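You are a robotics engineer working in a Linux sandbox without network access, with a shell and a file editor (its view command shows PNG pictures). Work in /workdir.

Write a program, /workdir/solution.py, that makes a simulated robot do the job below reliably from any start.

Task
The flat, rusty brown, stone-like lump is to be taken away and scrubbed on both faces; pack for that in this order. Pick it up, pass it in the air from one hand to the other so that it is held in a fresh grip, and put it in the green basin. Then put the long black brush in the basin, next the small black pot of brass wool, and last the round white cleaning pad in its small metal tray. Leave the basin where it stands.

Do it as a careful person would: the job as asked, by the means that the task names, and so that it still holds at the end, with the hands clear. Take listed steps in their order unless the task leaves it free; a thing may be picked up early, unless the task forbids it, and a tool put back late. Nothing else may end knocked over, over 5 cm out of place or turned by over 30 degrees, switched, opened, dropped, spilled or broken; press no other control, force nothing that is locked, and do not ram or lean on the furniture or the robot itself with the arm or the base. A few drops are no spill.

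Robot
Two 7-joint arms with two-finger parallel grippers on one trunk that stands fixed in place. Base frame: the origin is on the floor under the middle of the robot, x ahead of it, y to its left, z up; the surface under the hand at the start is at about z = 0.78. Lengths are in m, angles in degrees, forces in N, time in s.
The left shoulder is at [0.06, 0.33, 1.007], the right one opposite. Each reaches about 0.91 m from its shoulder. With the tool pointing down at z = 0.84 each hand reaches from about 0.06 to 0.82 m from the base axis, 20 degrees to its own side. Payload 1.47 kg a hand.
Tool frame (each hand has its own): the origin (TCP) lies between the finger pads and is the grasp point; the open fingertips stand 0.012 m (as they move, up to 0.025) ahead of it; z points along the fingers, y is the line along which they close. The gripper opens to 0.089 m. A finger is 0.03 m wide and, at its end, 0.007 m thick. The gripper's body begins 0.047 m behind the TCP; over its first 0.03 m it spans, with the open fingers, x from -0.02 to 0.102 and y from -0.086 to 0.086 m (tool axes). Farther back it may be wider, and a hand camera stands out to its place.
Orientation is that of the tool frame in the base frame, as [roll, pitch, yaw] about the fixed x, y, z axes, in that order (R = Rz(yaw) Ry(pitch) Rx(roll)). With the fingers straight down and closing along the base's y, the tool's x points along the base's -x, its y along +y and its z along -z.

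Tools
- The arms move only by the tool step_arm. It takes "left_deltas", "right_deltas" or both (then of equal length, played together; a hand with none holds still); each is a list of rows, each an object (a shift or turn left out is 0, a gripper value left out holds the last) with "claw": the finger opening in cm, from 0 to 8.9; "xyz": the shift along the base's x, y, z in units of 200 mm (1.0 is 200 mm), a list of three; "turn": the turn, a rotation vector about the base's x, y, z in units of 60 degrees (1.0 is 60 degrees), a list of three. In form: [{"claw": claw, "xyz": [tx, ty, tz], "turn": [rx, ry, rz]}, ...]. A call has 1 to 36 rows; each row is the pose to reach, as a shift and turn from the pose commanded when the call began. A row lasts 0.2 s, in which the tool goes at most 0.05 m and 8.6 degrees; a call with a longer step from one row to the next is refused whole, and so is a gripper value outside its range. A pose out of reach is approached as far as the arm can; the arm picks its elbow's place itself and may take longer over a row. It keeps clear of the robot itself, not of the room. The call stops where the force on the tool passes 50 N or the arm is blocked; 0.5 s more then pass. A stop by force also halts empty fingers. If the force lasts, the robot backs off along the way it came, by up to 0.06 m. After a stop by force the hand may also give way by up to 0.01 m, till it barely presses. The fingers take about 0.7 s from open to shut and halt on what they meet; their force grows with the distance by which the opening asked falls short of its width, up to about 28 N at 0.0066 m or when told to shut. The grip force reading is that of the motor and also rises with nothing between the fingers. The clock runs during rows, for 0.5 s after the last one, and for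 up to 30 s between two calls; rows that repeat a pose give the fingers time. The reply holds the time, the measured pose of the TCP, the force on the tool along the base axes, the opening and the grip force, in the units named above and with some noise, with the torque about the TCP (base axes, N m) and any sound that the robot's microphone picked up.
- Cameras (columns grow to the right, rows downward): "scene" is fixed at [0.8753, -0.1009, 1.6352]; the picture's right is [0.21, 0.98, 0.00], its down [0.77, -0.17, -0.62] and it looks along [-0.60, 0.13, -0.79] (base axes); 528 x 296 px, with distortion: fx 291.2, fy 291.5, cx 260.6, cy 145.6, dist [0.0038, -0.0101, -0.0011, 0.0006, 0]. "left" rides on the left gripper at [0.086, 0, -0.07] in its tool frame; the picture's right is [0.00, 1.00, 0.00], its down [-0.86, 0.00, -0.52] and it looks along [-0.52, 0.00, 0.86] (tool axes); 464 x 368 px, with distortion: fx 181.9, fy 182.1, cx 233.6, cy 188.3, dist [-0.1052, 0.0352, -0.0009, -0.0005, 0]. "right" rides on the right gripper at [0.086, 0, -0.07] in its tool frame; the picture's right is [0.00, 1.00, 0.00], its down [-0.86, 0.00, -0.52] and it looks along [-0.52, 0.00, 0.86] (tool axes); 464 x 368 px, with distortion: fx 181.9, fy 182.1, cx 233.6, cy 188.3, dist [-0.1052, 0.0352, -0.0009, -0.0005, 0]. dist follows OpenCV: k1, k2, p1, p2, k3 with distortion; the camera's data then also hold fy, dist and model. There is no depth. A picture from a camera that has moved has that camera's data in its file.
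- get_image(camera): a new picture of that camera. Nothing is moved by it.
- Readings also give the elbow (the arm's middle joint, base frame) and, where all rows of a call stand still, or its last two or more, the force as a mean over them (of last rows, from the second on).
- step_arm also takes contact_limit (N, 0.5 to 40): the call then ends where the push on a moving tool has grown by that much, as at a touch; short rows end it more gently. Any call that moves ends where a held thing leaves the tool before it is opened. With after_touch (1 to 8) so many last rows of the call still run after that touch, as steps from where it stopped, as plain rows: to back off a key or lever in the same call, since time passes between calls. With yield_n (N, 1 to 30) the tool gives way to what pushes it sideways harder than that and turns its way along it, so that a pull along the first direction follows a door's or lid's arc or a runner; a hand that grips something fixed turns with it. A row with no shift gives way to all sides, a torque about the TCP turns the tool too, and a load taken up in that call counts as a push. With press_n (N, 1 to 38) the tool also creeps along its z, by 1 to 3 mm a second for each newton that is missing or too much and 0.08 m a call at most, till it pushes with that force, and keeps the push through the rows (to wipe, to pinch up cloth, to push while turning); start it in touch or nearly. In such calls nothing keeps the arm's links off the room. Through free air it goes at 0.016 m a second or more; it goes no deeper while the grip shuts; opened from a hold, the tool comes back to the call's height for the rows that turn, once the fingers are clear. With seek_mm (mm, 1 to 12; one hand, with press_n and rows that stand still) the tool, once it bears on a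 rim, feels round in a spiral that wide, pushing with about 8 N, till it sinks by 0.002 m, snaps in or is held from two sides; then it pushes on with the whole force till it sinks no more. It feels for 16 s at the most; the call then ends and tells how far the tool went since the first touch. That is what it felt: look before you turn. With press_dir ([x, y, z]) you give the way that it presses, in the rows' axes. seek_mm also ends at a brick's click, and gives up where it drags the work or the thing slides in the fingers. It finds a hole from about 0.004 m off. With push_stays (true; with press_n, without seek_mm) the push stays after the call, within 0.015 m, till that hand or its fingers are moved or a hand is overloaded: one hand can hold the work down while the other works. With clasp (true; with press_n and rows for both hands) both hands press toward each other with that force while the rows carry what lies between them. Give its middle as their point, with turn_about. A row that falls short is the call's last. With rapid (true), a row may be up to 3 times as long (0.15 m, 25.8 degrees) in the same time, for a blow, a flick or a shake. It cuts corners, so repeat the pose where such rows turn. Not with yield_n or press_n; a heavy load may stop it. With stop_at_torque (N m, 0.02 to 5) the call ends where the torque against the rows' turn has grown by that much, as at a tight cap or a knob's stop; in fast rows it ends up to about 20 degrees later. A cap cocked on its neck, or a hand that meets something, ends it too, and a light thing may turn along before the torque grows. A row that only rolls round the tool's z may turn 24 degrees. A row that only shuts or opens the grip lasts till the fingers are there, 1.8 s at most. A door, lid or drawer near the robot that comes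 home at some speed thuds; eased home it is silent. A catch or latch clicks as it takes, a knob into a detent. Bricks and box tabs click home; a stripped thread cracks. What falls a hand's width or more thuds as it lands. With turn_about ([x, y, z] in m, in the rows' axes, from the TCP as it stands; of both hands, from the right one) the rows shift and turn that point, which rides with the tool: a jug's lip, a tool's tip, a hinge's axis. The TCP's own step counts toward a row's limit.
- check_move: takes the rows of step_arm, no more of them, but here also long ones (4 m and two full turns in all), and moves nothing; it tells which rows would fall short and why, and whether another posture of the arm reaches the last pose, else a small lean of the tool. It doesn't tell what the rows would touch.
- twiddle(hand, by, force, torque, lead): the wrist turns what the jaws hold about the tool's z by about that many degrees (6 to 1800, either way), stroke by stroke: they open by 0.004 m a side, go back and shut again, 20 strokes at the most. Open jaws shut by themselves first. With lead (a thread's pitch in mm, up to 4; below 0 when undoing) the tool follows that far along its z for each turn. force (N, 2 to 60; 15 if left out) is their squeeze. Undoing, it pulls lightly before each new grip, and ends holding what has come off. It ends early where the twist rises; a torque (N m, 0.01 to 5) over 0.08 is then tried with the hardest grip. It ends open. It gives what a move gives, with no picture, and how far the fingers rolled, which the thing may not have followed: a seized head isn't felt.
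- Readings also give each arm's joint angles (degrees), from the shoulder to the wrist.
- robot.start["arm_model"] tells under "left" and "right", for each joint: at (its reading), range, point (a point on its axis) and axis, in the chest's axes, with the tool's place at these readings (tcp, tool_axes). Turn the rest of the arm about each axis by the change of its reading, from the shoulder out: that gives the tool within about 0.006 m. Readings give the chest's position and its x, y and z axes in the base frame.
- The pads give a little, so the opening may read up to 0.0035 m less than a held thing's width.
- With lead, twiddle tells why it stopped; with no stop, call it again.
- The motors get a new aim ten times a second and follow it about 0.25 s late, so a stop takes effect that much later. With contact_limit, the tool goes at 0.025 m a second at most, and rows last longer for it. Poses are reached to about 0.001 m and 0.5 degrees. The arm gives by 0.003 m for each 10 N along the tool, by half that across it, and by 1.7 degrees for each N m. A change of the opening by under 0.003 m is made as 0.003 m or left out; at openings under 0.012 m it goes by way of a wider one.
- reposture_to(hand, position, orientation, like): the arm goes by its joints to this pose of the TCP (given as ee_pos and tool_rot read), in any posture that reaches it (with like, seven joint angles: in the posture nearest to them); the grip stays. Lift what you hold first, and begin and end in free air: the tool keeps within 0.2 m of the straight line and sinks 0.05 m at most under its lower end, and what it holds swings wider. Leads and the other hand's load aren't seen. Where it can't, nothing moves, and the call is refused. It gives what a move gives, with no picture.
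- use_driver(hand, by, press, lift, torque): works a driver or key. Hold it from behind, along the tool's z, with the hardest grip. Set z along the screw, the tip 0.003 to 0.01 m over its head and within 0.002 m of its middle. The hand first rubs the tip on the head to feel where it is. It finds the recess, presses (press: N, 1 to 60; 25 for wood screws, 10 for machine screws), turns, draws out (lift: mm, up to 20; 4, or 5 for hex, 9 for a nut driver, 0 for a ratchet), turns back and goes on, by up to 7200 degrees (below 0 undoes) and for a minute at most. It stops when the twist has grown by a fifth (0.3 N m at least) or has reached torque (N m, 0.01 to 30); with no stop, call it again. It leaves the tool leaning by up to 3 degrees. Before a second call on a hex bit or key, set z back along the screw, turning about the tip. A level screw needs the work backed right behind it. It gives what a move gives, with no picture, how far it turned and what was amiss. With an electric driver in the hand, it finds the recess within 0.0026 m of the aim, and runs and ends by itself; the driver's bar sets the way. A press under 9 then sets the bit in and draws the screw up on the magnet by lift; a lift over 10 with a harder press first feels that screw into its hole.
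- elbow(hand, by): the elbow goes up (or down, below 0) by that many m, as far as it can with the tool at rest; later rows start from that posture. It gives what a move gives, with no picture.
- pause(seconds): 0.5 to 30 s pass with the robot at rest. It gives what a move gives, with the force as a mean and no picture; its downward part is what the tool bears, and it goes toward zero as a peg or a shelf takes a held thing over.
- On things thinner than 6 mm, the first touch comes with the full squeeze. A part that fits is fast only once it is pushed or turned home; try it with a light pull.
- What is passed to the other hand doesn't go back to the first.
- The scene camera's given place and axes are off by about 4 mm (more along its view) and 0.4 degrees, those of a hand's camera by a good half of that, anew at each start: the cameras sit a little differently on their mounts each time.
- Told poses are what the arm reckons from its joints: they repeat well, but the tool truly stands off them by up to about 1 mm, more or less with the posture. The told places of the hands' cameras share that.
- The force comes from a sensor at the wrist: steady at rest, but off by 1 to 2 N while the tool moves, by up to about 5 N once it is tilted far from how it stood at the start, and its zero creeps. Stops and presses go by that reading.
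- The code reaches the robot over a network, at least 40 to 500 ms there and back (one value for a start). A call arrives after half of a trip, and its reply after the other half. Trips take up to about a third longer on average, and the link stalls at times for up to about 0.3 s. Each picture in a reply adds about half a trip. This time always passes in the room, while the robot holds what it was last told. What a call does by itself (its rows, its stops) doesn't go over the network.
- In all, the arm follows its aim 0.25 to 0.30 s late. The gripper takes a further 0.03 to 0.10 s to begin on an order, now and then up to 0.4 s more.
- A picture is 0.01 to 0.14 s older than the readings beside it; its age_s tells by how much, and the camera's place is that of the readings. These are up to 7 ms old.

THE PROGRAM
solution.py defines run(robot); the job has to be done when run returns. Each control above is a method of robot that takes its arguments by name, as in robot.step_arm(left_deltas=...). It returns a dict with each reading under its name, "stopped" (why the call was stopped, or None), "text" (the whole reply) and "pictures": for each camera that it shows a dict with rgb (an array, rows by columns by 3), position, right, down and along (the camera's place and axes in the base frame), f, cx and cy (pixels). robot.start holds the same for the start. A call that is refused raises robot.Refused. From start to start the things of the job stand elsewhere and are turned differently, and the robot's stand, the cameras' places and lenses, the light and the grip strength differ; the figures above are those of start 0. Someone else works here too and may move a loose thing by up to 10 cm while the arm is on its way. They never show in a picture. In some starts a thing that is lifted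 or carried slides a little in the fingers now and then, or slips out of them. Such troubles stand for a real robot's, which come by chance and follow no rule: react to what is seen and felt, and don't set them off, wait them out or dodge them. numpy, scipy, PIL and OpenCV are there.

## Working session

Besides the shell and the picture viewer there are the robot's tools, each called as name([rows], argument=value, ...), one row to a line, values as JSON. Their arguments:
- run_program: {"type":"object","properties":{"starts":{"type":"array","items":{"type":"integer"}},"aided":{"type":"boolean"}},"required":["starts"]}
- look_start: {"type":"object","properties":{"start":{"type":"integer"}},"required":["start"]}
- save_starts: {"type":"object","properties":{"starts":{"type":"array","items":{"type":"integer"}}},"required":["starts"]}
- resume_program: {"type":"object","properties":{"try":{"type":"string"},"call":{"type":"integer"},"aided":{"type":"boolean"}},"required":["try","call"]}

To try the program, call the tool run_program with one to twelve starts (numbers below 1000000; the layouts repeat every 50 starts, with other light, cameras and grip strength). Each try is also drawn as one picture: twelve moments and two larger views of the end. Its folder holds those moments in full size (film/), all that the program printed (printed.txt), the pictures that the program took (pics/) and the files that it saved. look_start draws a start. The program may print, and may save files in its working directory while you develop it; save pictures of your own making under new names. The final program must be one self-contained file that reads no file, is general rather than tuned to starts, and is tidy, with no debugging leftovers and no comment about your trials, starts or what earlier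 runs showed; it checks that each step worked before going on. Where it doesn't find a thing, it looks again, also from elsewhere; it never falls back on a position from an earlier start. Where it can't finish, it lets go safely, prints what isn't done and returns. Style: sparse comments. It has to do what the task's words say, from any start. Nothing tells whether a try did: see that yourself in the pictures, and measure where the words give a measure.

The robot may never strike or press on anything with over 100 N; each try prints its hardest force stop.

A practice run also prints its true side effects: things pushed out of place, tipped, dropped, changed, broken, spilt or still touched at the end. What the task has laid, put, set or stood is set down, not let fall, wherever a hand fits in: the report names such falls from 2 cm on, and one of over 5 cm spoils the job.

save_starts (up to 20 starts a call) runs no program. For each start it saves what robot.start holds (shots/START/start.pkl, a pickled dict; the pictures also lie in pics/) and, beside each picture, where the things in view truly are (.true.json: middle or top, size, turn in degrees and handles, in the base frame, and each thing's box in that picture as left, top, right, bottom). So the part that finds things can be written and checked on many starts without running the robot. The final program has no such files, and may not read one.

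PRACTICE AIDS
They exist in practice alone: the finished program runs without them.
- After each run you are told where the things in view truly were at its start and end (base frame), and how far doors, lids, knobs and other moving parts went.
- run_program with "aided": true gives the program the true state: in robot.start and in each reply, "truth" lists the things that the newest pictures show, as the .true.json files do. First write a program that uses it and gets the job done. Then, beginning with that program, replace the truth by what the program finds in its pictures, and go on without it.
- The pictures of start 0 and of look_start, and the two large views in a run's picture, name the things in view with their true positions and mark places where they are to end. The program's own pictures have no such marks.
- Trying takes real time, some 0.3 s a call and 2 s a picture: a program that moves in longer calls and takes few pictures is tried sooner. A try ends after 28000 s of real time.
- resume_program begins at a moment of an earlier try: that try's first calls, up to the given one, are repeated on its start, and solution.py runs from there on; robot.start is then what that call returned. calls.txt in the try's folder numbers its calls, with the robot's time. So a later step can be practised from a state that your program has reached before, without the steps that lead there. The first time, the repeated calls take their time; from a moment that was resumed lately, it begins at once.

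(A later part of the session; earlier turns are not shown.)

```bash
cd /workdir/dev && cat p2_vision.py
```

```text
# ---------------------------------------------------------------- the things

@dataclass
class Find:
    """Where a thing lies. Roll is its turn about its own length; 180 is upside down."""
    score: float
    xy: np.ndarray
    angle: float = 0.0
    roll: float = 0.0

    @property
    def axes(self):
        return about(UP, self.angle) @ about([1, 0, 0], self.roll)


@dataclass
class Hold:
    """A way to grip from above. The nudge, made just before closing, turns a straight side flush with a finger."""
    xy: np.ndarray
    yaw: float
    cost: float = 0.0
    nudge: np.ndarray = None

    def distance(self, other):
        """How far a finger would have to move from one to the other, roughly."""
        return np.hypot(np.linalg.norm(self.xy - other.xy), wrap(self.yaw - other.yaw) / 1000)


def greenness(red):
    return ramp(red, -0.2, -0.5)


def rustiness(view):
    """How well each pixel fits the lump's colour; the basin throws green light on what lies in it."""
    _, red, blue = view.smooth_tones()
    rust = ramp(red, 0.05, 0.13) * ramp(red, 0.6, 0.45) * ramp(blue, -0.3, -0.2)
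    return np.where(view.in_basin, ramp(red, -0.35, -0.15), rust).astype(np.float32)


def not_basin(view):
    return np.where(view.in_basin, 1 - greenness(view.smooth_tones()[1]), 0.5).astype(np.float32)


def find_basin(view, near, half):
    """The middle of the green rim; the score is the share of the rim that is seen."""
    radius, band = RIM_RADIUS, 0.012
    grid = Grid(near, half + radius + band, 0.002)
    _, red, _, seen = view.colours(at_height(grid.xy, RIM_TOP - 0.004))
    green = (greenness(red) - 0.5) * seen
    score = grid.mean(green, radius, radius - band) - grid.mean(green, radius + band, radius)
    score[np.abs(grid.xy - near).max(axis=-1) > half] = 0
    index = np.unravel_index(score.argmax(), score.shape)
    return Find(float(score[index]), grid.xy[index])


def clutter(view, grid):
    """The cells where something other than bare bench or basin shows, and the cells that are in sight."""
    bright, red, blue = view.smooth_tones()
    off_colour = np.hypot(red, 0.7 * blue)
    plain = (off_colour < 0.04) & (view.clear > 0) & ~view.in_basin
    level = np.median(bright[plain]) if plain.any() else np.median(bright)
    thin = cv2.morphologyEx(bright, cv2.MORPH_BLACKHAT, np.ones((11, 11), np.uint8)) > 0.3
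    bare = (off_colour < 0.07) & (blue - red < 0.06) & (bright > level - 0.6) & ~thin
    bare |= view.in_basin & (greenness(red) > 0.5)
    points = at_height(grid.xy, TABLE + 0.01)
    taken = view.sample(1 - bare.astype(np.float32), points) > 0.5
    return ndimage.binary_opening(taken, np.ones((2, 2))), view.sample(view.clear, points) > 0.99


class Ground:
    """The room that is left between the things on the bench or in the basin."""

    def __init__(self, grid, taken):
        self.grid = grid
        self.room = np.ones(taken.shape)
        if taken.any():
            self.room = (ndimage.distance_transform_edt(~taken) - ndimage.distance_transform_edt(taken)) * grid.cell

    def clearance(self, points):
        low = points[..., 2] < TABLE + 0.036
        return np.where(low, self.grid.read(self.room, points[..., :2]), 1).min(axis=-1)


class Thing:
    """Sizes are in m; spot is the place meant for it in the basin, tips the height of the fingertips in a grip."""

    touch, sure, headroom = 4.0, 0.6, 0.0
    spot_angle = None
    plain_from_afar, has_fallen = True, False

    def bears(self, lean):
        """Whether a hand that leans so far can carry it."""
        return True

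    def search(self, view, near, half, least):
        """The finds on the bench that score this much at least, the best first."""
        finds = [find for find in self.find(view, near, half) if find.score > least and find.xy[0] > BENCH_EDGE]
        return sorted(finds, key=lambda find: -find.score)

    def footprint(self, find, grown=0.0):
        return find.xy + circle(self.radius + grown)

    def body(self, find, level, grown=0.0):
        return prism(self.footprint(find, grown), level, level + self.height)

    def holds(self, find):
        return [Hold(find.xy, yaw) for yaw in range(-180, 180, 10)]

    def tip_height(self, find):
        return self.tips

    def review(self, load, view, pose):
        """Corrects the load by a picture of it in the hand, where that matters."""


class Lump(Thing):
    name = "rusty lump"
    height, width, opening, touch = 0.024, 0.081, OPEN, 12.0
    widths = 0.076, 0.0865
    headroom = 0.03
    spot = 0.05 * heading(PASSING)
    OUTLINE = np.array([(-40.4, -19.4), (-44.5, 7), (-20.2, 34.6), (25.1, 29.7),
                        (44.5, -3.7), (33, -25.5), (20.6, -38.7)]) / 1000
    WIDEST = 0.0065
    CORNERS = np.vstack([at_height(OUTLINE * 0.87, 0.012), at_height(OUTLINE, WIDEST),
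                         at_height(OUTLINE * 0.65, -0.012)])
    # Where jaws hold it in balance: the bearing of a straight side, the shift along that side, and a cost.
    SIDES = (139.3, 0.003, 0.0), (28.5, -0.007, 1.2)

    def bears(self, lean):
        return -16 <= lean <= 9

    def frame(self, find, level):
        return at_height(find.xy, level + self.height / 2), find.axes

    def corners(self, centre, axes):
        return self.CORNERS @ axes.T + centre

    def footprint(self, find, grown=0.0):
        outline = self.OUTLINE * (1 + grown / 0.037) * [1, -1 if find.roll else 1]
        edges = np.linspace(outline, np.roll(outline, -1, axis=0), 4, endpoint=False).reshape(-1, 2)
        return find.xy + edges @ spin(find.angle).T

    def holds(self, find):
        centre, axes = self.frame(find, TABLE)
        options = []
        for side, shift, cost in self.SIDES:
            span = self.OUTLINE @ heading(side)
            middle = heading(side) * (span.max() + span.min()) / 2 + heading(side - 90) * shift
            normal = (axes @ np.r_[heading(side), 0])[:2]
            options += [Hold((centre + axes @ np.r_[middle, 0])[:2], bearing(normal) + turn, cost, -0.004 * normal)
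                        for turn in (-90, 90)]
        return options

    def tip_height(self, find):
        return 0.0005 if find.roll else 0.004

    def find(self, view, near, half):
        grid = Grid(near, half + 0.06, 0.003)
        rust = view.sample(rustiness(view) * view.clear, at_height(grid.xy, TABLE + 0.018))
        score = grid.mean(rust, 0.036) - grid.mean(rust, 0.065, 0.052)
        peaks = grid.peaks(score, 0.06, 0.3, most=3)
        return [self.fit_lying(view, grid.xy[index]) for _, index in peaks]

    def fit_lying(self, view, xy):
        match = Silhouettes([view.toward(xy)], rustiness)

        def corners(x, roll):
            return self.corners(*self.frame(Find(0, xy + x[:2] / 1000, x[2], roll), view.level(xy)))

        def refine(x, roll):
            fit = optimize.minimize(lambda y: -match.within(corners(y, roll)), x, method="Nelder-Mead",
                                    options={"initial_simplex": x + np.vstack([np.zeros(3), np.diag([2, 2, 5])]),
                                             "xatol": 0.1, "fatol": 1})
            return fit.fun, fit.x, roll

        trials = [(np.array([0.0, 0.0, angle]), roll) for angle in range(0, 360, 30) for roll in (0, 180)]
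        _, x, roll = min((refine(*trial) for trial in trials), key=lambda fit: fit[0])
        return Find(match.agreement(corners(x, roll)), xy + x[:2] / 1000, x[2], roll)

    def fit_held(self, views, centre, axes, tool):
        """Corrects its place in a hand with these axes, where it can slide and swing between the pads."""
        match = Silhouettes(views, rustiness)
        spread = np.array([10, 1.5, 6, 2, 25, 2.0])
        area = match.area_of(self.corners(centre, axes))

        def frame(x):
            return centre + tool @ x[:3] / 1000, Rotation.from_rotvec(tool @ x[3:], degrees=True).as_matrix() @ axes

        def misfit(x):
            return 0.002 * np.sum((x / spread) ** 2) - match.within(self.corners(*frame(x))) / area

        fits = [optimize.minimize(misfit, [0, 0, 0, 0, swing, 0], method="Powell", options={"xtol": 0.01})
                for swing in (0, -30, 30)]
        best = frame(min(fits, key=lambda fit: fit.fun).x)
        return *best, match.agreement(self.corners(*best))


class Silhouettes:
    """Compares the outline of a convex body with the pixels of some views that have its colour."""

    def __init__(self, views, likeness):
        self.views = views
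        self.masks = [likeness(view) for view in views]
        self.sums = [np.cumsum((2 * mask - 1) * view.clear, axis=1) for mask, view in zip(self.masks, views)]

    def within(self, points):
        """Fitting pixels less other ones inside the outline, summed along its edge by Green's theorem."""
        total = 0.0
        for view, sums in zip(self.views, self.sums):
            hull = cv2.convexHull(view.project(points).astype(np.float32))[:, 0]
            sides = np.roll(hull, -1, axis=0) - hull
            edge = hull[:, None] + sides[:, None] * np.linspace(0.025, 0.975, 20, dtype=np.float32)[:, None]
            values = cv2.remap(sums, edge[..., 0] - 0.5, edge[..., 1], cv2.INTER_LINEAR, None, cv2.BORDER_REPLICATE)
            total += float(values.mean(axis=1) @ sides[:, 1])
        return total

    def area_of(self, points):
        return max(1.0, sum(float(view.clear[view.cover(points)].sum()) for view in self.views))

    def agreement(self, points):
        around = points + 0.3 * (points - points.mean(axis=0))
        shared = union = 0.0
        for view, mask in zip(self.views, self.masks):
            inside, near = view.cover(points), view.cover(around)
            shared += (mask * view.clear)[inside].sum()
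            union += view.clear[inside].sum() + (mask * view.clear)[near & ~inside].sum()
        return float(shared / max(union, 1.0))


class Brush(Thing):
    name = "black brush"
    height, width, opening, tips = 0.018, 0.012, 0.022, 0.0008
    widths = 0.003, 0.016
    sure, plain_from_afar = 0.52, False
    headroom = 0.1
    spot, spot_angle = np.array([-0.055, 0.0]), 89.0
    LENGTH, HEAD = 0.15, 0.036
    # For each roll: the handle's width and height, and how far aside of it the bristles stand.
    LYING = {0: (0.012, 0.006, 0.0), 90: (0.006, 0.012, -0.009), -90: (0.006, 0.012, 0.009), 180: (0.012, 0.012, None)}
    # Places along it with their costs. The flat handle gives little hold, so the pads best take in some bristles.
    GRIPS = (0.036, 0.0), (-0.03, 1.0), (-0.042, 1.1), (0.018, 1.2), (-0.018, 1.3), (-0.054, 1.5), (0.0, 1.8)

    def footprint(self, find, grown=0.0):
        along = np.linspace(-self.LENGTH / 2 - grown, self.LENGTH / 2 + grown, 16)
        return find.xy + box(along, [-0.006 - grown, 0.006 + grown], [0])[:, :2] @ spin(find.angle).T

    def holds(self, find):
        """The longer end points toward the hand's camera where the wrist allows."""
        return [Hold(find.xy + offset * heading(find.angle), find.angle + 180 * (offset > 0) + turn, cost + turn / 200)
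                for offset, cost in self.GRIPS if offset < 0.02 or abs(find.roll) != 90 for turn in (0, 180)]

    def review(self, load, view, pose):
        """Notes how far it has slid between the pads and swung down, from its outline against the basin."""
        width, top, _ = self.LYING[load.find.roll]
        way = heading(load.pose[5])
        if (load.find.xy - load.pose[:2]) @ way < 0.01:
            return
        handle = box([-self.LENGTH / 2, self.LENGTH / 2], [-width / 2, width / 2], [0, top])
        handle = handle @ about(UP, load.pose[5]).T + at_height(load.find.xy, load.level)
        pivot = np.array([0, 0, tip_reach(width)])
        match = Silhouettes([view], not_basin)
        area = match.area_of(placed(in_tool(handle, load.pose), pose))

        def fit(trial):
            slide, swing = trial
            points = (in_tool(handle + np.r_[slide * way, 0], load.pose) - pivot) @ about([0, 1, 0], swing) + pivot
            return match.within(placed(points, pose)) / area - 0.5 * abs(slide) - abs(swing) / 2000

        slide, load.swing = max(box(np.arange(-8, 9) * 0.004, np.arange(-30, 91, 5), [0])[:, :2], key=fit)
        load.body = in_tool(self.body(replace(load.find, xy=load.find.xy + slide * way), load.level), load.pose)

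    def find(self, view, near, half):
        """Searches for the straight black handle, then for the end that bears the bristles."""
        grid = Grid(near, half + 0.08, 0.002)
        bright, _, _, seen = view.colours(at_height(grid.xy, TABLE + 0.006))
        around = cv2.morphologyEx(bright, cv2.MORPH_CLOSE, (grid.radii(0.014) < 0.0145).astype(np.uint8))
        dark = (ramp(around - bright, 0.1, 0.4) * seen).astype(np.float32)
        angles, cells, scores = np.arange(0, 180, 5), Grid([0, 0], 0.08, grid.cell).xy, []
        bare = (self.LENGTH - self.HEAD) / 2
        for angle in angles:
            along, across = np.abs(np.moveaxis(cells @ spin(angle), -1, 0))
            bar = (along < bare) & (across < 0.005)
            border = (along < bare) & (abs(across - 0.012) < 0.003)
            ends = (abs(along - bare - 0.012) < 0.007) & (across < 0.008)
            kernel = bar / bar.sum() - 0.5 * border / border.sum() - 0.5 * ends / ends.sum()
            scores.append(cv2.filter2D(dark, -1, kernel.astype(np.float32)))
        best = np.argmax(scores, axis=0)
        peaks = grid.peaks(np.max(scores, axis=0), 0.05, 0.25, most=10)
        return [self.fit(view, grid.xy[index], angles[best[index]]) for _, index in peaks]

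    def strip(self, view, origin, angle, along, across, height):
        """Colours at these distances along (rows) and across (columns) a line."""
        points = origin + box(along, across, [0])[:, :2].reshape(len(along), -1, 2) @ spin(angle).T
        return view.visible_colours(at_height(points, view.level(origin) + height))

    def fit(self, view, middle, angle):
        def misfit(x, width, top):
            bright = self.strip(view, middle + x[0] * across, angle + x[1], np.linspace(-0.045, 0.045, 24),
                                np.outer([-1, 1], width / 2 + np.array([0.002, -0.002])).ravel(), top)[0]
            return -np.tanh(2 * (bright[:, ::2] - bright[:, 1::2]).filled(0.1)).mean()

        across, finds = heading(angle + 90) / 1000, []
        for roll in self.LYING if self.has_fallen else [0]:
            shift, turn = optimize.minimize(misfit, [0, 0], self.LYING[roll][:2], "Nelder-Mead",
                                            options={"initial_simplex": [[0, 0], [2, 0], [0, 2]], "xatol": 0.1}).x
            finds += [self.rate(view, middle + shift * across, angle + turn + end, roll) for end in (0, 180)]
        return max(finds, key=lambda find: find.score)

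    def end(self, view, origin, angle, along, width, top):
        """Where the dark handle begins on a line, and how sharply."""
        core = self.strip(view, origin, angle, along, [-width / 4, 0, width / 4], top)[0].mean(axis=1)
        drop = ((core[:-8] + core[2:-6] - core[6:-2] - core[8:]) / 2).filled(0)
        return origin + along[drop.argmax() + 4] * heading(angle), ramp(drop.max(), 0.05, 0.25)

    def rate(self, view, middle, angle, roll):
        """How well the picture fits a brush that lies along this line, with its head toward this angle."""
        width, top, aside = self.LYING[roll]
        across = np.linspace(-0.013, 0.013, 27)
        tail, sharp = self.end(view, middle, angle, np.arange(-0.1 if roll else -0.09, -0.025, 0.001), width, top)
        find = Find(0.0, tail + self.LENGTH / 2 * heading(angle), angle, roll)
        bright, red, blue = self.strip(view, tail, angle, np.linspace(0.006, 0.102, 17), across, top)
        head, cream, _ = self.strip(view, tail, angle, np.linspace(0.121, 0.147, 14), across + (aside or 0), 0.013)
        if min(bright[:, 6:21].count(), head[:, 6:21].count()) < 70:
            return find
        black = bright[:, 10:17].min(axis=1)
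        flank = np.ma.array([bright[:, :4].max(axis=1), bright[:, -4:].max(axis=1)]).mean(axis=0)
        dark = ramp((flank[:, None] - bright) / np.maximum(flank - black, 0.2)[:, None], 0.35, 0.65)
        excess, centre = dark.sum(axis=1) / 1000 - width, (dark * across).sum(axis=1) / np.maximum(dark.sum(axis=1), 1)
        bend = np.ma.median(np.abs(centre - np.ma.median(centre)))
        marks = [sharp, ramp(excess, -0.004, -0.0012).mean() ** 2, ramp(excess, 0.009, 0.005).mean(),
                 ramp(bend, 0.0016, 0.0007), ramp(np.ma.median(flank - black), 0.15, 0.4),
                 ramp((blue - red)[:, 11:16].mean(), 0.02, 0.1)]
        if roll:
            marks.append(self.end(view, tail, angle + 180, np.arange(-0.014, 0.014, 0.001) - self.LENGTH, width, top)[1])
        tufts = np.abs(head[:, 7:20] - (head[:, 3:16] + head[:, 11:24]) / 2).mean(axis=1)
        warmth, pallor = cream[:, 9:18].mean(axis=1), head[:, 9:18].mean(axis=1) - np.ma.median(black)
        warmer = warmth - np.ma.median(cream[:, [0, 1, 2, -3, -2, -1]], axis=1)
        bristly = (ramp(warmer, 0.0, 0.012) * ramp(warmth, 0.09, 0.06) * ramp(pallor, 0.1, 0.3)).mean()
        bristly = ramp(bristly, 0.2, 0.8) * ramp(np.ma.median(tufts), 0.015, 0.045)
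        marks.append(0.7 if aside is None else 0.45 + 0.55 * bristly)
        find.score = float(np.prod([np.ma.filled(mark, 0.5) for mark in marks]))
        find.dbg = [float(np.ma.filled(m, -1)) for m in (*marks, np.ma.median(tufts))]
        return find


class Disc(Thing):
    """A round thing, found by the colour of its face."""

    def find(self, view, near, half):
        grid = Grid(near, half + 0.045, max(0.001, half / 200))
        bright, red, blue, seen = view.colours(at_height(grid.xy, view.level(near) + self.face))
        score = self.likeness(grid, bright, red, blue, seen)
        places = [grid.xy[index] for _, index in grid.peaks(score, 0.04, 0.2, most=6)]
        return [Find(float(self.rate(view, xy)), xy) for xy in places]

    def rings(self, view, xy, radii, height):
        points = xy + np.multiply.outer(radii, circle(1, 32))
        return view.visible_colours(at_height(points, view.level(xy) + height))


class Pot(Disc):
    name = "pot of brass wool"
    radius, height, width, opening, tips = 0.034, 0.03, 0.0675, 0.086, 0.013
    widths = 0.062, 0.072
    spot = np.array([0.0, 0.047])
    face = 0.024

    def brass(self, red, blue):
        return ramp(blue, -0.12, -0.28) * ramp(red, 0.28, 0.21) * ramp(red, -0.1, 0.0)

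    def likeness(self, grid, bright, red, blue, seen):
        brass = self.brass(red, blue) * seen
        return grid.mean(brass, 0.027) - grid.mean(brass, 0.038, 0.027)

    def rate(self, view, xy):
        wool, red, blue = self.rings(view, xy, np.linspace(0.004, 0.022, 10), self.face)
        rim = self.rings(view, xy, np.linspace(0.029, 0.034, 6), self.height)[0].min(axis=0)
        if min(wool.count() / wool.size, rim.count() / rim.size) < 0.5:
            return 0.0
        outside = self.rings(view, xy, [0.033], self.height)
        darker = ramp(wool.mean() - rim, 0.0, 0.2) * (1 - self.brass(*outside[1:])[0])
        return self.brass(red, blue).mean() * darker.mean() ** 2


class Pad(Disc):
    name = "cleaning pad"
    radius, height, width, opening, tips = 0.028, 0.013, 0.0555, 0.07, 0.001
    widths = 0.05, 0.06
    spot = np.array([0.066, 0.014])
    face = 0.013

    def whiteness(self, red, blue):
        """White is a little bluer than the bench, also in the basin's green light."""
        return ramp(blue - red, 0.03, 0.06) * ramp(blue - red, 0.22, 0.16) * ramp(red, -0.25, -0.15)

    def likeness(self, grid, bright, red, blue, seen):
        around = cv2.morphologyEx(bright, cv2.MORPH_OPEN, np.ones((round(0.06 / grid.cell),) * 2, np.uint8))
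        white = self.whiteness(red, blue) * ramp(bright - around, 0.1, 0.25) * seen
        plain = grid.mean(bright ** 2, 0.022) - grid.mean(bright, 0.022) ** 2
        return grid.mean(white, 0.026) - grid.mean(white, 0.034, 0.026) - np.sqrt(np.abs(plain))

    def rate(self, view, xy):
        face, red, blue = self.rings(view, xy, np.linspace(0.002, 0.019, 10), self.face)
        edge = self.rings(view, xy, np.arange(0.02, 0.039, 0.001), self.face)[0]
        step = (edge[:-6] - edge[6:]).max(axis=0)
        if min(face.count() / face.size, step.count() / step.size) < 0.5:
            return 0.0
        edged = ramp(step, 0.04, 0.12).mean()
        return self.whiteness(red, blue).mean() * ramp(face.std(), 0.17, 0.06) * edged ** 2
```

```bash
cd /workdir/dev && cat p3_motion.py
```

```text
# ---------------------------------------------------------------- moving

class Failure(Exception):
    """A step that could not be done."""


class Dropped(Failure):
    """The held thing has left the fingers."""

    def __init__(self, message, where):
        super().__init__(message)
        self.where = where


@dataclass
class Load:
    """What a hand holds: its body in the tool frame, where it lay, and a pose that would set it down again."""
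    thing: Thing
    width: float
    body: np.ndarray
    find: Find
    level: float
    pose: np.ndarray
    by_faces: bool = False
    swing: float = 0.0

    @property
    def lean(self):
        return round(self.pose[3:5] @ heading(self.pose[5]))

    def way_down(self, pose):
        """Poses that lead to this one, round the far end of the load if that has swung down."""
        way = heading(pose[5])
        length = ((placed(self.body, pose) - pose[:3])[:, :2] @ way).max()
        arc = [heading(swing) for swing in np.arange(self.swing, 10, -15)]
        return [shifted(pose, [*(length * (1 - c) * way), length * s + 0.004]) for c, s in arc] + [pose]


def eased(count):
    """Shares of the way for rows that start and stop softly, none longer than 1 / count."""
    rows = np.arange(1, int(np.ceil(count)) + 4)
    steps = np.minimum(np.minimum(rows / 2, (rows[::-1] - 0.5) / 2.5), 1)
    return np.r_[np.cumsum(steps) / steps.sum(), 1]


class Hand:
    FOLDED, STRETCHED = 0.13, 0.635

    def __init__(self, job, side):
        self.job, self.side = job, side
        self.outward = 1 if side == "left" else -1
        self.shoulder = np.array([0.06, 0.33 * self.outward, 1.007])
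        self.yaw = 0.0
        self.load = None
        first = View(job.reading["pictures"][side], hidden=own_hand(self.pose, self.width))
        self.tint = first.tint
        self.mount = Mount()
        self.mount.learn(first, self.pose, self.width)

    @property
    def pose(self):
        reading = self.job.reading
        axes = Rotation.from_euler("xyz", reading[self.side + "_tool_rot"], degrees=True).as_matrix()
        return pose_of(reading[self.side + "_ee_pos"], axes, self.yaw)

    @property
    def width(self):
        return self.job.reading[self.side + "_gripper_width"]

    def facing(self, xy):
        return bearing(xy[:2] - self.shoulder[:2])

    def stretch(self, pose):
        """Distance from the shoulder to the wrist joint."""
        along = axes_of(pose)[:, 2]
        arm = pose[:3] - 0.269 * along - self.shoulder
        return np.hypot(np.linalg.norm(arm - (arm @ along) * along) - 0.076, arm @ along)

    def reaches(self, pose):
        return self.FOLDED <= self.stretch(pose) <= self.STRETCHED

    def within_reach(self, pose):
        outward = np.r_[heading(self.facing(pose)), 0] * (0.005 if self.stretch(pose) < self.FOLDED else -0.005)
        nearby = (shifted(pose, k * outward) for k in range(60))
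        return next((option for option in nearby if self.reaches(option)), pose)

    def rows(self, poses):
        start = self.pose
        turns = Rotation.from_matrix([axes_of(pose) @ axes_of(start).T for pose in poses]).as_rotvec(degrees=True)
        return [{"xyz": ((pose[:3] - start[:3]) / 0.2).tolist(), "turn": (turn / 60).tolist()}
                for pose, turn in zip(poses, turns)]

    def step(self, rows, **options):
        self.job.reading = self.job.robot.step_arm(**{self.side + "_deltas": rows}, **options)
        return self.job.reading["stopped"]

    def glide(self, goal, touch):
        change = goal - self.pose
        stride, swing = (0.005, 2.0) if touch else (0.025, 5.0) if self.load else (0.04, 6.0)
        count = max(np.linalg.norm(change[:3]) / stride, (np.hypot(change[3], change[4]) + abs(change[5])) / swing)
        parts = max(1, int(np.ceil(count / 28)))
        for left in range(parts, 0, -1):
            start = self.pose
            poses = start + np.outer(eased(count / parts), (goal - start) / left)
            stopped = self.step(self.rows(poses), **({"contact_limit": touch} if touch else {}))
            self.yaw = start[5] + (poses[-1][5] - start[5]) / (2 if stopped else 1)
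            self.check_load()
            if stopped:
                return stopped
        return None

    def move(self, goal, touch=None):
        """Goes straight to a pose. Returns whether it got there without meeting anything."""
        for _ in range(4):
            stopped = self.glide(goal, touch)
            if not stopped or "left the tool" not in stopped:
                return not stopped
        return False

    def go(self, goal):
        """A move through free air."""
        if not self.move(goal) or np.linalg.norm(self.pose[:3] - goal[:3]) > 0.02:
            raise Failure(f"the {self.side} hand could not get to {np.round(goal[:3], 2).tolist()}")

    def safe_height(self):
        return SAFE_HEIGHT + (self.load.thing.headroom if self.load else 0)

    def clear_of_rim(self, pose):
        """The pose, moved outward if the load would lie under the basin's flaring wall."""
        if not self.load or level_at(pose[:2], self.job.basin) == FLOOR:
            return pose
        nearest = min(placed(self.load.body, pose)[:, :2] - self.job.basin, key=np.linalg.norm)
        overhang = RIM_RADIUS + 0.005 - np.linalg.norm(nearest)
        return shifted(pose, [*(overhang * heading(bearing(nearest))), 0]) if overhang > 0 else pose

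    def rise(self):
        """Goes up clear of the things around, then on to above the basin's rim."""
        start = self.pose
        if start[2] < TABLE + 0.05:
            clear = self.clear_of_rim(start)
            if clear is not start or not self.reaches(raised(start, self.safe_height())):
                self.go(shifted(clear, 0.04 * UP))
        if self.pose[2] < self.safe_height() - 0.005:
            self.go(self.within_reach(raised(self.pose, self.safe_height())))

    def travel(self, goal):
        self.rise()
        self.go(self.within_reach(goal))

    def check_load(self):
        if self.load and self.width < 0.4 * self.load.width:
            name, self.load = self.load.thing.name, None
            raise Dropped(f"the {name} slipped from the {self.side} hand", self.pose[:2])

    def open_to(self, opening):
        self.load = None
        if abs(self.width - opening) > 0.0015:
            self.step([{"claw": round(100 * min(opening, OPEN), 2)}])

    def squeeze(self, least, most):
        self.step([{"claw": 0}])
        self.step([{}])
        return least < self.width < most

    def let_go(self):
        if self.load.by_faces:
            self.slip_out()
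            self.go(backed(self.pose, 0.03))
        else:
            self.open_to(self.width + RELEASE)

    def slip_out(self):
        """Opens the leaning jaws while the lower fingertip glides back along the floor from under the load."""
        start, axes = self.pose, axes_of(self.pose)
        lower = -np.sign(axes[2, 1])
        openings = np.linspace(self.width, 0.08, 18)
        tips = np.array([axes @ [0, lower * opening / 2, tip_reach(opening)] for opening in openings])
        back = np.r_[-0.06 * heading(bearing(start[3:5])), 0]
        path = np.outer(np.linspace(0, 1, len(openings)) ** 1.3, back) - (tips - tips[0])
        rows = self.rows([shifted(start, shift) for shift in path])
        self.load = None
        self.step([{**row, "claw": round(100 * opening, 2)} for row, opening in zip(rows[1:], openings[1:])])

    def look(self, hidden=(), basin=None):
        picture = self.job.robot.get_image(camera=self.side)["pictures"][self.side]
        if not self.load:
            self.mount.learn(View(picture, tint=self.tint), self.pose, self.width)
        hidden = [*own_hand(self.pose, self.width), *hidden]
        return View(picture, axes_of(self.pose) @ self.mount.offset(), self.tint, hidden, basin)

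    def look_down(self):
        return self.look(basin=self.job.basin)

    def beyond_load(self, view):
        return view.without([placed(self.load.body * 1.25, self.pose)] if self.load else [])

    def park(self):
        point = np.array([0.32, 0.47 * self.outward, 1.1])
        if np.linalg.norm(self.pose[:3] - point) > 0.02:
            self.travel(make_pose(point, self.facing(point)))

    def unfold(self):
        """Takes a posture with the elbow up and every joint near the middle of its range."""
        for point in ([0.32, 0.47, 1.1], [0.4, 0.28, 1.1], [0.45, 0.4, 1.15]):
            point = np.array(point) * [1, self.outward, 1]
            yaw = self.facing(point)
            try:
                self.job.reading = self.job.robot.reposture_to(
                    hand=self.side, position=point.tolist(), orientation=[180.0, 0.0, float(yaw)],
                    like=[float(-self.outward * yaw), -30.0, 0.0, 125.0, 0.0, 85.0, 0.0])
            except self.job.robot.Refused:
                continue
            self.yaw = yaw
            return
        raise Failure(f"the {self.side} arm could not take its working posture")
```

```bash
cd /workdir/dev && cat p4_job.py
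```

```text
# ---------------------------------------------------------------- the job

@dataclass
class Grip:
    hand: Hand
    find: Find
    hold: Hold
    lean: float
    pose: np.ndarray
    cost: float = 0.0

    def resembles(self, other):
        return (self.hand is other.hand and np.linalg.norm(self.pose[:2] - other.pose[:2]) < 0.01
                and abs(self.pose[5] - other.pose[5]) < 25 and abs(self.lean - other.lean) < 10)


@dataclass
class Place:
    xy: np.ndarray
    pose: np.ndarray
    room: float


class Job:
    VIEWPOINTS = [0.66, 0.06], [0.42, -0.2], [0.8, 0.15], [0.5, 0.1], [0.65, -0.22], [0.35, 0.3]

    def __init__(self, robot):
        self.robot, self.reading = robot, robot.start
        self.left, self.right = Hand(self, "left"), Hand(self, "right")
        self.scene_tint, self.scene_offset = View(robot.start["pictures"]["scene"]).tint, np.zeros(3)
        self.basin = None
        self.contents = np.zeros(self.floor([0, 0]).xy.shape[:2], bool)
        self.passed = False
        self.missed = []
        self.to_do = [Lump(), Brush(), Pot(), Pad()]

    def work(self):
        self.right.unfold()
        self.left.unfold()
        self.locate_basin()
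        while self.to_do:
            self.pack(self.to_do[0])
            self.to_do.pop(0)
        self.left.park()
        self.right.park()

    def pack(self, thing):
        self.missed, last_seen = [], None
        for _ in range(8):
            hand = self.pick(thing, last_seen)
            if not hand:
                return
            try:
                last_seen = self.deliver(hand)
                if self.lies_in_basin(last_seen):
                    return
            except Dropped as slip:
                print(f"{slip}; fetching it again")
                last_seen, thing.has_fallen = slip.where, True
                for hand in (self.right, self.left):
                    hand.rise()
                    hand.open_to(OPEN)
        raise Failure(f"the {thing.name} would not stay in the hand")

    def deliver(self, hand):
        """Takes the load as far as this grip allows, and returns where it was left."""
        load = hand.load
        if not load.thing.bears(load.lean):
            return self.slide_clear(hand)
        hand.rise()
        if isinstance(load.thing, Lump) and hand is self.right:
            return self.lay_in_basin(self.left) if self.pass_over(load.thing) else self.put_back(hand)
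        if abs(load.lean) > 15 and self.plan_in_basin(hand).room < 0.003:
            return self.bring_nearer(hand)
        return self.put_in_basin(hand)

    def give_up(self):
        """Sets down what is still held and takes the hands away."""
        for hand in (self.left, self.right):
            try:
                if hand.load:
                    self.put_back(hand)
                else:
                    hand.open_to(hand.width + RELEASE)
                hand.park()
            except (Failure, self.robot.Refused) as failure:
                print(f"While clearing up, {failure}.")

    def use(self, hand):
        (self.right if hand is self.left else self.left).park()
        return hand

    # -- looking

    def floor(self, basin):
        return Grid(basin, 0.13, 0.002)

    def scene(self):
        picture = self.robot.get_image(camera="scene")["pictures"]["scene"]
        return View(picture, self.scene_offset, self.scene_tint, basin=self.basin)

    def survey(self, xy, hand=None):
        """A view from high up, with the camera looking down on this place."""
        hand = self.use(hand or (self.left if xy[1] > -0.05 else self.right))
        yaw = hand.facing(np.asarray(xy))
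        pose = make_pose([*xy, TABLE + 0.34], yaw, 22 * heading(yaw))
        hand.travel(shifted(pose, -axes_of(pose) @ CAMERA))
        if not hand.load:
            hand.open_to(OPEN)
        return hand.beyond_load(hand.look_down())

    def locate_basin(self):
        for xy in (None, [0.4, 0.12], [0.45, -0.15]):
            find = find_basin(self.survey(xy) if xy else self.scene(), np.array([0.45, 0.0]), 0.35)
            if find.score > 0.3:
                self.basin = find.xy
                self.study_basin(self.use(self.left))
                if not xy and np.linalg.norm(self.basin - find.xy) < 0.025:
                    self.scene_offset[:2] = self.basin - find.xy
                return
        raise Failure("the green basin is not in sight")

    def follow_basin(self):
        """Whether the scene camera shows that the basin has been moved; if so, its new place is taken."""
        find = find_basin(self.scene(), self.basin, 0.2)
        moved = find.score > 0.3 and np.linalg.norm(find.xy - self.basin) > 0.015
        if moved:
            self.basin = find.xy
        return moved

    def study_basin(self, hand, yaw=None):
        """Looks into the basin from above, for its place and for what lies in it."""
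        yaw = hand.facing(self.basin) if yaw is None else yaw
        lean = hand.load.lean * heading(yaw) if hand.load else (0, 0)
        height = max(TABLE + 0.24, hand.safe_height())
        for _ in range(3):
            hand.travel(make_pose([*(self.basin - 0.02 * heading(yaw)), height], yaw, lean))
            view, former = hand.look_down(), self.basin
            if hand.load:
                hand.load.thing.review(hand.load, view, hand.pose)
            view = hand.beyond_load(view)
            find = find_basin(view, former, 0.13)
            if find.score > 0.3:
                self.basin = find.xy
            else:
                self.follow_basin()
            if np.linalg.norm(self.basin - former) < 0.03:
                floor = self.floor(self.basin)
                taken, seen = clutter(view, floor)
                self.contents = np.where(seen, taken, self.contents) & (floor.radii(0.13) < 0.115)
                return
        raise Failure("the green basin could not be made out")

    def lies_in_basin(self, place):
        near = np.linalg.norm(self.floor(self.basin).xy - place, axis=-1) < 0.02
        return level_at(place, self.basin) == FLOOR and self.contents[near].mean() > 0.2

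    def sightings(self, thing, last_seen):
        """Places where the thing may be, likeliest first, from one viewpoint after the other."""
        if last_seen is not None:
            view = self.survey(last_seen)
            yield from ((find, view) for find in thing.search(view, last_seen, 0.3, thing.sure))
        viewpoints = (None, *self.VIEWPOINTS) if thing.plain_from_afar else (*self.VIEWPOINTS, None)
        for least in (thing.sure, 0.3):
            for xy in viewpoints:
                view = self.survey(xy) if xy else self.scene()
                yield from ((find, view) for find in thing.search(view, np.array([0.58, -0.05]), 0.45, least))

    def recognise(self, thing, view, near, half, least):
        finds = thing.search(view, near, half, least)
        return max(finds, key=lambda find: find.score - 2 * np.linalg.norm(find.xy - near), default=None)

    # -- picking

    def hands_for(self, thing):
        if not isinstance(thing, Lump):
            return [(self.left, 0.0), (self.right, 0.25)]
        return [(self.left, 0.0), (self.right, 4.0)] if self.passed else [(self.right, 0.0)]

    def grip_at(self, thing, hand, find, hold, lean):
        """The grip with the fingertips low beside the thing, leaning about the line along which they close."""
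        facing = hand.facing(find.xy)
        pose = make_pose([0, 0, 0], facing + wrap(hold.yaw - facing), lean * heading(hold.yaw))
        tip = tip_reach(thing.width)
        anchor = placed(np.array([-0.015 * np.clip(lean / 45, -1, 1), 0, tip]), pose)
        lowest = placed(box([-0.015, 0.015], [0], [tip]), pose)[:, 2].min()
        height = level_at(find.xy, self.basin) + thing.tip_height(find)
        return Grip(hand, find, hold, lean, shifted(pose, [*(hold.xy - anchor[:2]), height - lowest]))

    def plan_grip(self, thing, find, view, present=None):
        """The grip that is within reach, keeps clear of the basin and leaves the fingers most room."""
        level = level_at(find.xy, self.basin)
        grid = Grid(find.xy, 0.16, 0.002)
        taken, seen = clutter(view.without([thing.body(find, level, 0.004)]), grid)
        ground = Ground(grid, taken & seen)
        shape = gripper_points(thing.opening)
        options = []
        for hand, hand_cost in self.hands_for(thing):
            for hold in thing.holds(find):
                twist = abs(wrap(hold.yaw - hand.facing(find.xy)))
                cost = hand_cost + hold.cost + twist / 900 + 2 * ramp(twist, 95, 165)
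                if present:
                    cost += 0.15 * ramp(abs(wrap(hold.yaw - present.hold.yaw)), 0, 20)
                    cost += 0.5 * (hand is not present.hand)
                options += [(cost + 0.4 * (lean != 0) + abs(lean) / 30 + 1.5 * (not thing.bears(lean)), hand, hold, lean)
                            for lean in (0, -8, 8, -15, 15, *range(20, 61, 5))]
        best, least = None, 4.0 if level == FLOOR and self.passed else 12.0
        for cost, *choice in sorted(options, key=lambda option: option[0]):
            if cost >= least:
                break
            grip = self.grip_at(thing, choice[0], find, *choice[1:])
            if not grip.hand.reaches(grip.pose):
                continue
            points = placed(shape, grip.pose)
            cost += 1.5 * ramp(ground.clearance(points), 0.008, -0.012)
            cost += 12 * ramp(basin_gap(points, self.basin, level == FLOOR).min(), 0.005, -0.015)
            cost += 3 * ramp(np.linalg.norm(points[:, :2] - grip.hand.shoulder[:2], axis=1).min(), 0.11, 0.07)
            cost += 0.6 * sum(grip.resembles(miss) for miss in self.missed)
            if cost < least:
                best, least, grip.cost = grip, cost, cost
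        return best

    def pick(self, thing, last_seen):
        """Returns the hand that has the thing, or None if it lies in the basin where the fingers have no room."""
        for find, view in self.sightings(thing, last_seen):
            while find and len(self.missed) < 15:
                grip, find = self.look_closely(thing, find, view)
                if not grip:
                    if find and self.passed and level_at(find.xy, self.basin) == FLOOR:
                        self.study_basin(self.use(self.left))
                        return None
                    break
                if self.close_on(thing, grip):
                    return grip.hand
                self.missed.append(grip)
        raise Failure(f"the {thing.name} could not be " + ("picked up" if self.missed else "found within reach"))

    def hover(self, grip):
        return grip.hand.within_reach(raised(backed(grip.pose, 0.1), SAFE_HEIGHT))

    def look_closely(self, thing, find, view):
        """Hovers over the thing until the picture from there confirms a grip; returns that and the newest find."""
        grip = self.plan_grip(thing, find, view)
        for _ in range(4):
            if not grip:
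                break
            hand, former = self.use(grip.hand), find
            hand.travel(self.hover(grip))
            view = hand.look_down()
            find = self.recognise(thing, view, former.xy, 0.14, thing.sure)
            grip = find and self.plan_grip(thing, find, view, grip)
            if grip and grip.hand is hand and np.linalg.norm(find.xy - former.xy) < 0.03:
                break
        return grip, find

    def close_on(self, thing, grip):
        hand = self.use(grip.hand)
        hand.rise()
        hand.open_to(thing.opening)
        hand.go(self.hover(grip))
        if not hand.move(shifted(grip.pose, 0.04 * UP), touch=5):
            return False
        find = self.recognise(thing, hand.look_down(), grip.find.xy, 0.04, 0.3)
        hold = find and min(thing.holds(find), key=grip.hold.distance)
        if not hold or grip.hold.distance(hold) > 0.009:
            return False
        pose = self.grip_at(thing, hand, find, hold, grip.lean).pose
        pose[5] = grip.pose[5] + wrap(pose[5] - grip.pose[5])
        hand.go(shifted(pose, 0.03 * UP))
        hand.move(pose, touch=4)
        if hand.pose[2] < pose[2] + 0.003:
            down = hand.pose
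            if hold.nudge is not None:
                hand.move(shifted(down, [*hold.nudge, 0]))
            if hand.squeeze(*thing.widths):
                level = level_at(find.xy, self.basin)
                hand.load = Load(thing, hand.width, in_tool(thing.body(find, level), down), find, level, down)
                return True
        hand.open_to(thing.opening)
        return False

    # -- passing the lump

    def taking_pose(self, lump, centre, axes, giver):
        """The pose with a finger on either face of the lump, from the side away from the giver's camera."""
        normal = axes[:, 2] * np.sign(-axes[:, 2] @ axes_of(giver)[:, 2])
        across = axes_of(giver)[:, 0]
        along = across - (across @ normal) * normal
        along /= np.linalg.norm(along)
        point = centre + (0.008 - tip_reach(lump.height)) * along
        return pose_of(point, np.column_stack([np.cross(normal, along), normal, along]))

    def pass_over(self, lump):
        """The right hand offers the lump by its edges, and the left takes it by its faces."""
        giver, taker = self.right, self.left
        load = giver.load
        centre, axes = lump.frame(load.find, load.level)
        centre, axes = in_tool(centre, load.pose), axes_of(load.pose).T @ axes
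        meeting = np.maximum(self.basin + [-0.02, -0.32], [0.3, -0.28])
        giver.travel(make_pose([*meeting, TABLE + 0.17], PASSING, (load.lean - 15) * heading(PASSING)))
        frame = self.take_over(lump, (placed(centre, giver.pose), axes_of(giver.pose) @ axes))
        if not frame:
            taker.park()
            return False
        body = in_tool(lump.corners(*frame), taker.pose)
        spare = self.laying_pose(body, meeting + 0.03 * heading(PASSING), TABLE)
        taker.load = Load(lump, taker.width, body, load.find, TABLE, spare, by_faces=True)
        giver.open_to(OPEN)
        giver.go(backed(giver.pose, 0.06))
        taker.check_load()
        self.passed = True
        giver.park()
        return True

    def take_over(self, lump, frame):
        """Closes the left hand on the lump. Returns how the lump sits, or None if it hangs too crookedly."""
        giver, taker = self.right, self.left
        goal = self.taking_pose(lump, *frame, giver.pose)
        taker.open_to(0.046)
        taker.travel(make_pose(backed(goal, 0.16)[:3] + 0.04 * UP, goal[5]))
        taker.go(backed(goal, 0.16))
        for _ in range(3):
            taker.go(backed(goal, 0.075))
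            giver.check_load()
            views = [giver.look(), taker.look(finger_hulls(giver.pose, giver.width, 0.001))]
            *frame, agreement = lump.fit_held(views, *frame, axes_of(giver.pose))
            goal = self.taking_pose(lump, *frame, giver.pose)
            toward_fingertips = axes_of(goal)[:, 2] @ axes_of(giver.pose)[:, 2]
            if agreement < 0.7 or not -0.55 < toward_fingertips < 0.2:
                break
            taker.go(backed(goal, 0.07))
            giver.check_load()
            if taker.move(goal, touch=3) and taker.squeeze(0.02, 0.029):
                return frame
            taker.open_to(0.046)
        giver.check_load()
        taker.go(backed(taker.pose, 0.06))
        return None

    def laying_pose(self, body, xy, level):
        """The pose that rests the low edge of the lump, held by its faces, so that it comes to lie at xy."""
        pose = make_pose([0, 0, 0], PASSING + 90, 48 * heading(PASSING))
        points = placed(body, pose)
        foot = points[points[:, 2].argmin()]
        middle, way = points.mean(axis=0) - foot, heading(PASSING)
        aside = middle[:2] - (middle[:2] @ way) * way
        return shifted(pose, at_height(xy + 0.85 * np.hypot(middle[:2] @ way, middle[2]) * way - aside, level) - foot)

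    def lay_in_basin(self, hand):
        load = hand.load
        for _ in range(4):
            place = self.basin + load.thing.spot
            pose = self.laying_pose(load.body, place, FLOOR)
            hand.travel(raised(pose, TABLE + 0.2))
            if not self.follow_basin() and self.set_down(hand, pose, 0.02):
                self.study_basin(hand)
                return place
        raise Failure(f"the {load.thing.name} could not be laid in the basin")

    # -- putting down

    def plan_place(self, hand, ground, places, wish, margin):
        """The place and pose that best fit the wish and leave the load and the hand this margin all round."""
        load, level = hand.load, level_at(places.mean(axis=0), self.basin)
        shape = np.vstack([load.body, gripper_points(min(OPEN, load.width + RELEASE))])
        facing = hand.facing(places.mean(axis=0))
        best, least = None, np.inf
        for yaw in facing + np.arange(-150, 151, 10):
            turn = yaw - load.pose[5]
            pose = make_pose([0, 0, 0], yaw, spin(turn) @ load.pose[3:5])
            body, tips = placed(load.body, pose), placed(finger_points(load.width), pose)
            shift = at_height(places - body[:, :2].mean(axis=0), level - min(body[:, 2].min(), tips[:, 2].min()))
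            points = placed(shape, pose) + shift[:, None]
            gap = basin_gap(points, self.basin, level == FLOOR).min(axis=-1)
            room = np.minimum(ground.clearance(points), gap)
            cost = 12 * ramp(room, margin, -0.03) + 12 * ramp(gap, 0, -0.03) + wish(load.find.angle + turn)
            cost += 2 * ramp(abs(yaw - facing), 100, 165)
            cost += 3 * ramp(np.linalg.norm((shift - 0.269 * axes_of(pose)[:, 2] - hand.shoulder)[:, :2], axis=1), 0.22, 0.1)
            for k in np.argsort(cost):
                if cost[k] >= least:
                    break
                if hand.reaches(shifted(pose, shift[k])):
                    best, least = Place(places[k], shifted(pose, shift[k]), room[k]), cost[k]
        if not best:
            raise Failure(f"there is no place for the {load.thing.name} within reach")
        return best

    def plan_in_basin(self, hand):
        thing = hand.load.thing
        places = Grid([0, 0], 0.076, 0.004).xy.reshape(-1, 2)
        places = places[np.linalg.norm(places, axis=1) < 0.077]

        def wish(angle):
            askew = 0 if thing.spot_angle is None else abs(wrap(2 * (angle - thing.spot_angle))) / 2
            return np.linalg.norm(places - thing.spot, axis=1) / 0.04 + askew / 30

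        return self.plan_place(hand, Ground(self.floor(self.basin), self.contents), self.basin + places, wish, 0.009)

    def set_down(self, hand, pose, leeway):
        """Lowers the load till it touches and lets go, unless it touches higher up than the leeway allows."""
        touch = 5 if hand.load.by_faces else hand.load.thing.touch
        way = hand.load.way_down(pose)
        hand.travel(raised(way[0], hand.safe_height()))
        way = [shifted(way[0], 0.045 * UP), *way[:-1], shifted(pose, -0.012 * UP)]
        touched = not all(hand.move(stage, touch if stage is way[-1] else 5) for stage in way)
        if touched and hand.pose[2] < pose[2] + leeway:
            hand.let_go()
        hand.rise()
        return hand.load is None

    def put_in_basin(self, hand):
        for leeway in (0.016, 0.025, 0.04, 0.04):
            self.study_basin(hand, self.plan_in_basin(hand).pose[5])
            place = self.plan_in_basin(hand)
            if self.set_down(hand, place.pose, leeway):
                self.study_basin(hand)
                return place.xy
        raise Failure(f"the {hand.load.thing.name} could not be set down in the basin")

    def put_back(self, hand):
        load = hand.load
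        if not self.set_down(hand, hand.clear_of_rim(load.pose), 0.12):
            raise Failure(f"the {load.thing.name} could not be put back")
        return load.find.xy

    def bring_nearer(self, hand):
        """Lays a thing that only a steeply leaning hand could reach on a free part of the bench."""
        for middle in ([0.42, -0.22], [0.62, -0.05], [0.42, -0.22]):
            grid = Grid(middle, 0.32, 0.002)
            taken, seen = clutter(self.survey(middle, hand), grid)
            places = Grid(middle, 0.14, 0.01).xy.reshape(-1, 2)
            place = self.plan_place(hand, Ground(grid, taken | ~seen), places,
                                    lambda _: 5 * np.linalg.norm(places - middle, axis=1), 0.02)
            if place.room > 0.003 and self.set_down(hand, place.pose, 0.012):
                return place.xy
        raise Failure(f"there is no free place to take the {hand.load.thing.name} in a better grip")

    def slide_clear(self, hand):
        """Draws the lump, which a steeply leaning hand can't carry, along the bench away from the basin."""
        load, start = hand.load, hand.pose
        grid = Grid(load.find.xy, 0.25, 0.002)
        taken, seen = clutter(self.scene().without([placed(load.body * 1.2, start), *arm_hulls(start)]), grid)
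        ground = Ground(grid, taken & seen)
        shape = placed(np.vstack([load.body, gripper_points(OPEN)]), start)

        def cost(shift):
            points = shape + np.multiply.outer([0.5, 1.0], np.r_[shift, 0])[:, None]
            gap = basin_gap(points, self.basin, False).min()
            apart = np.linalg.norm(load.find.xy + shift - self.basin)
            return (4 * ramp(ground.clearance(points).min(), 0.01, -0.03) + 10 * ramp(gap, 0.01, -0.02)
                    + 3 * ramp(apart, 0.27, 0.18) + 10 * (not hand.reaches(shifted(start, [*shift, 0]))))

        shift = min(np.vstack([circle(radius) for radius in (0.05, 0.075, 0.1)]), key=cost)
        hand.move(shifted(start, [*shift, 0]), touch=20)
        where = load.find.xy + hand.pose[:2] - start[:2]
        hand.let_go()
        hand.rise()
        return where


def run(robot):
    job = Job(robot)
    try:
        job.work()
        print("All four things are in the basin.")
    except (Failure, robot.Refused) as failure:
        print(f"Stopped: {failure}. Not in the basin: {', '.join(thing.name for thing in job.to_do) or 'nothing'}.")
        job.give_up()
```

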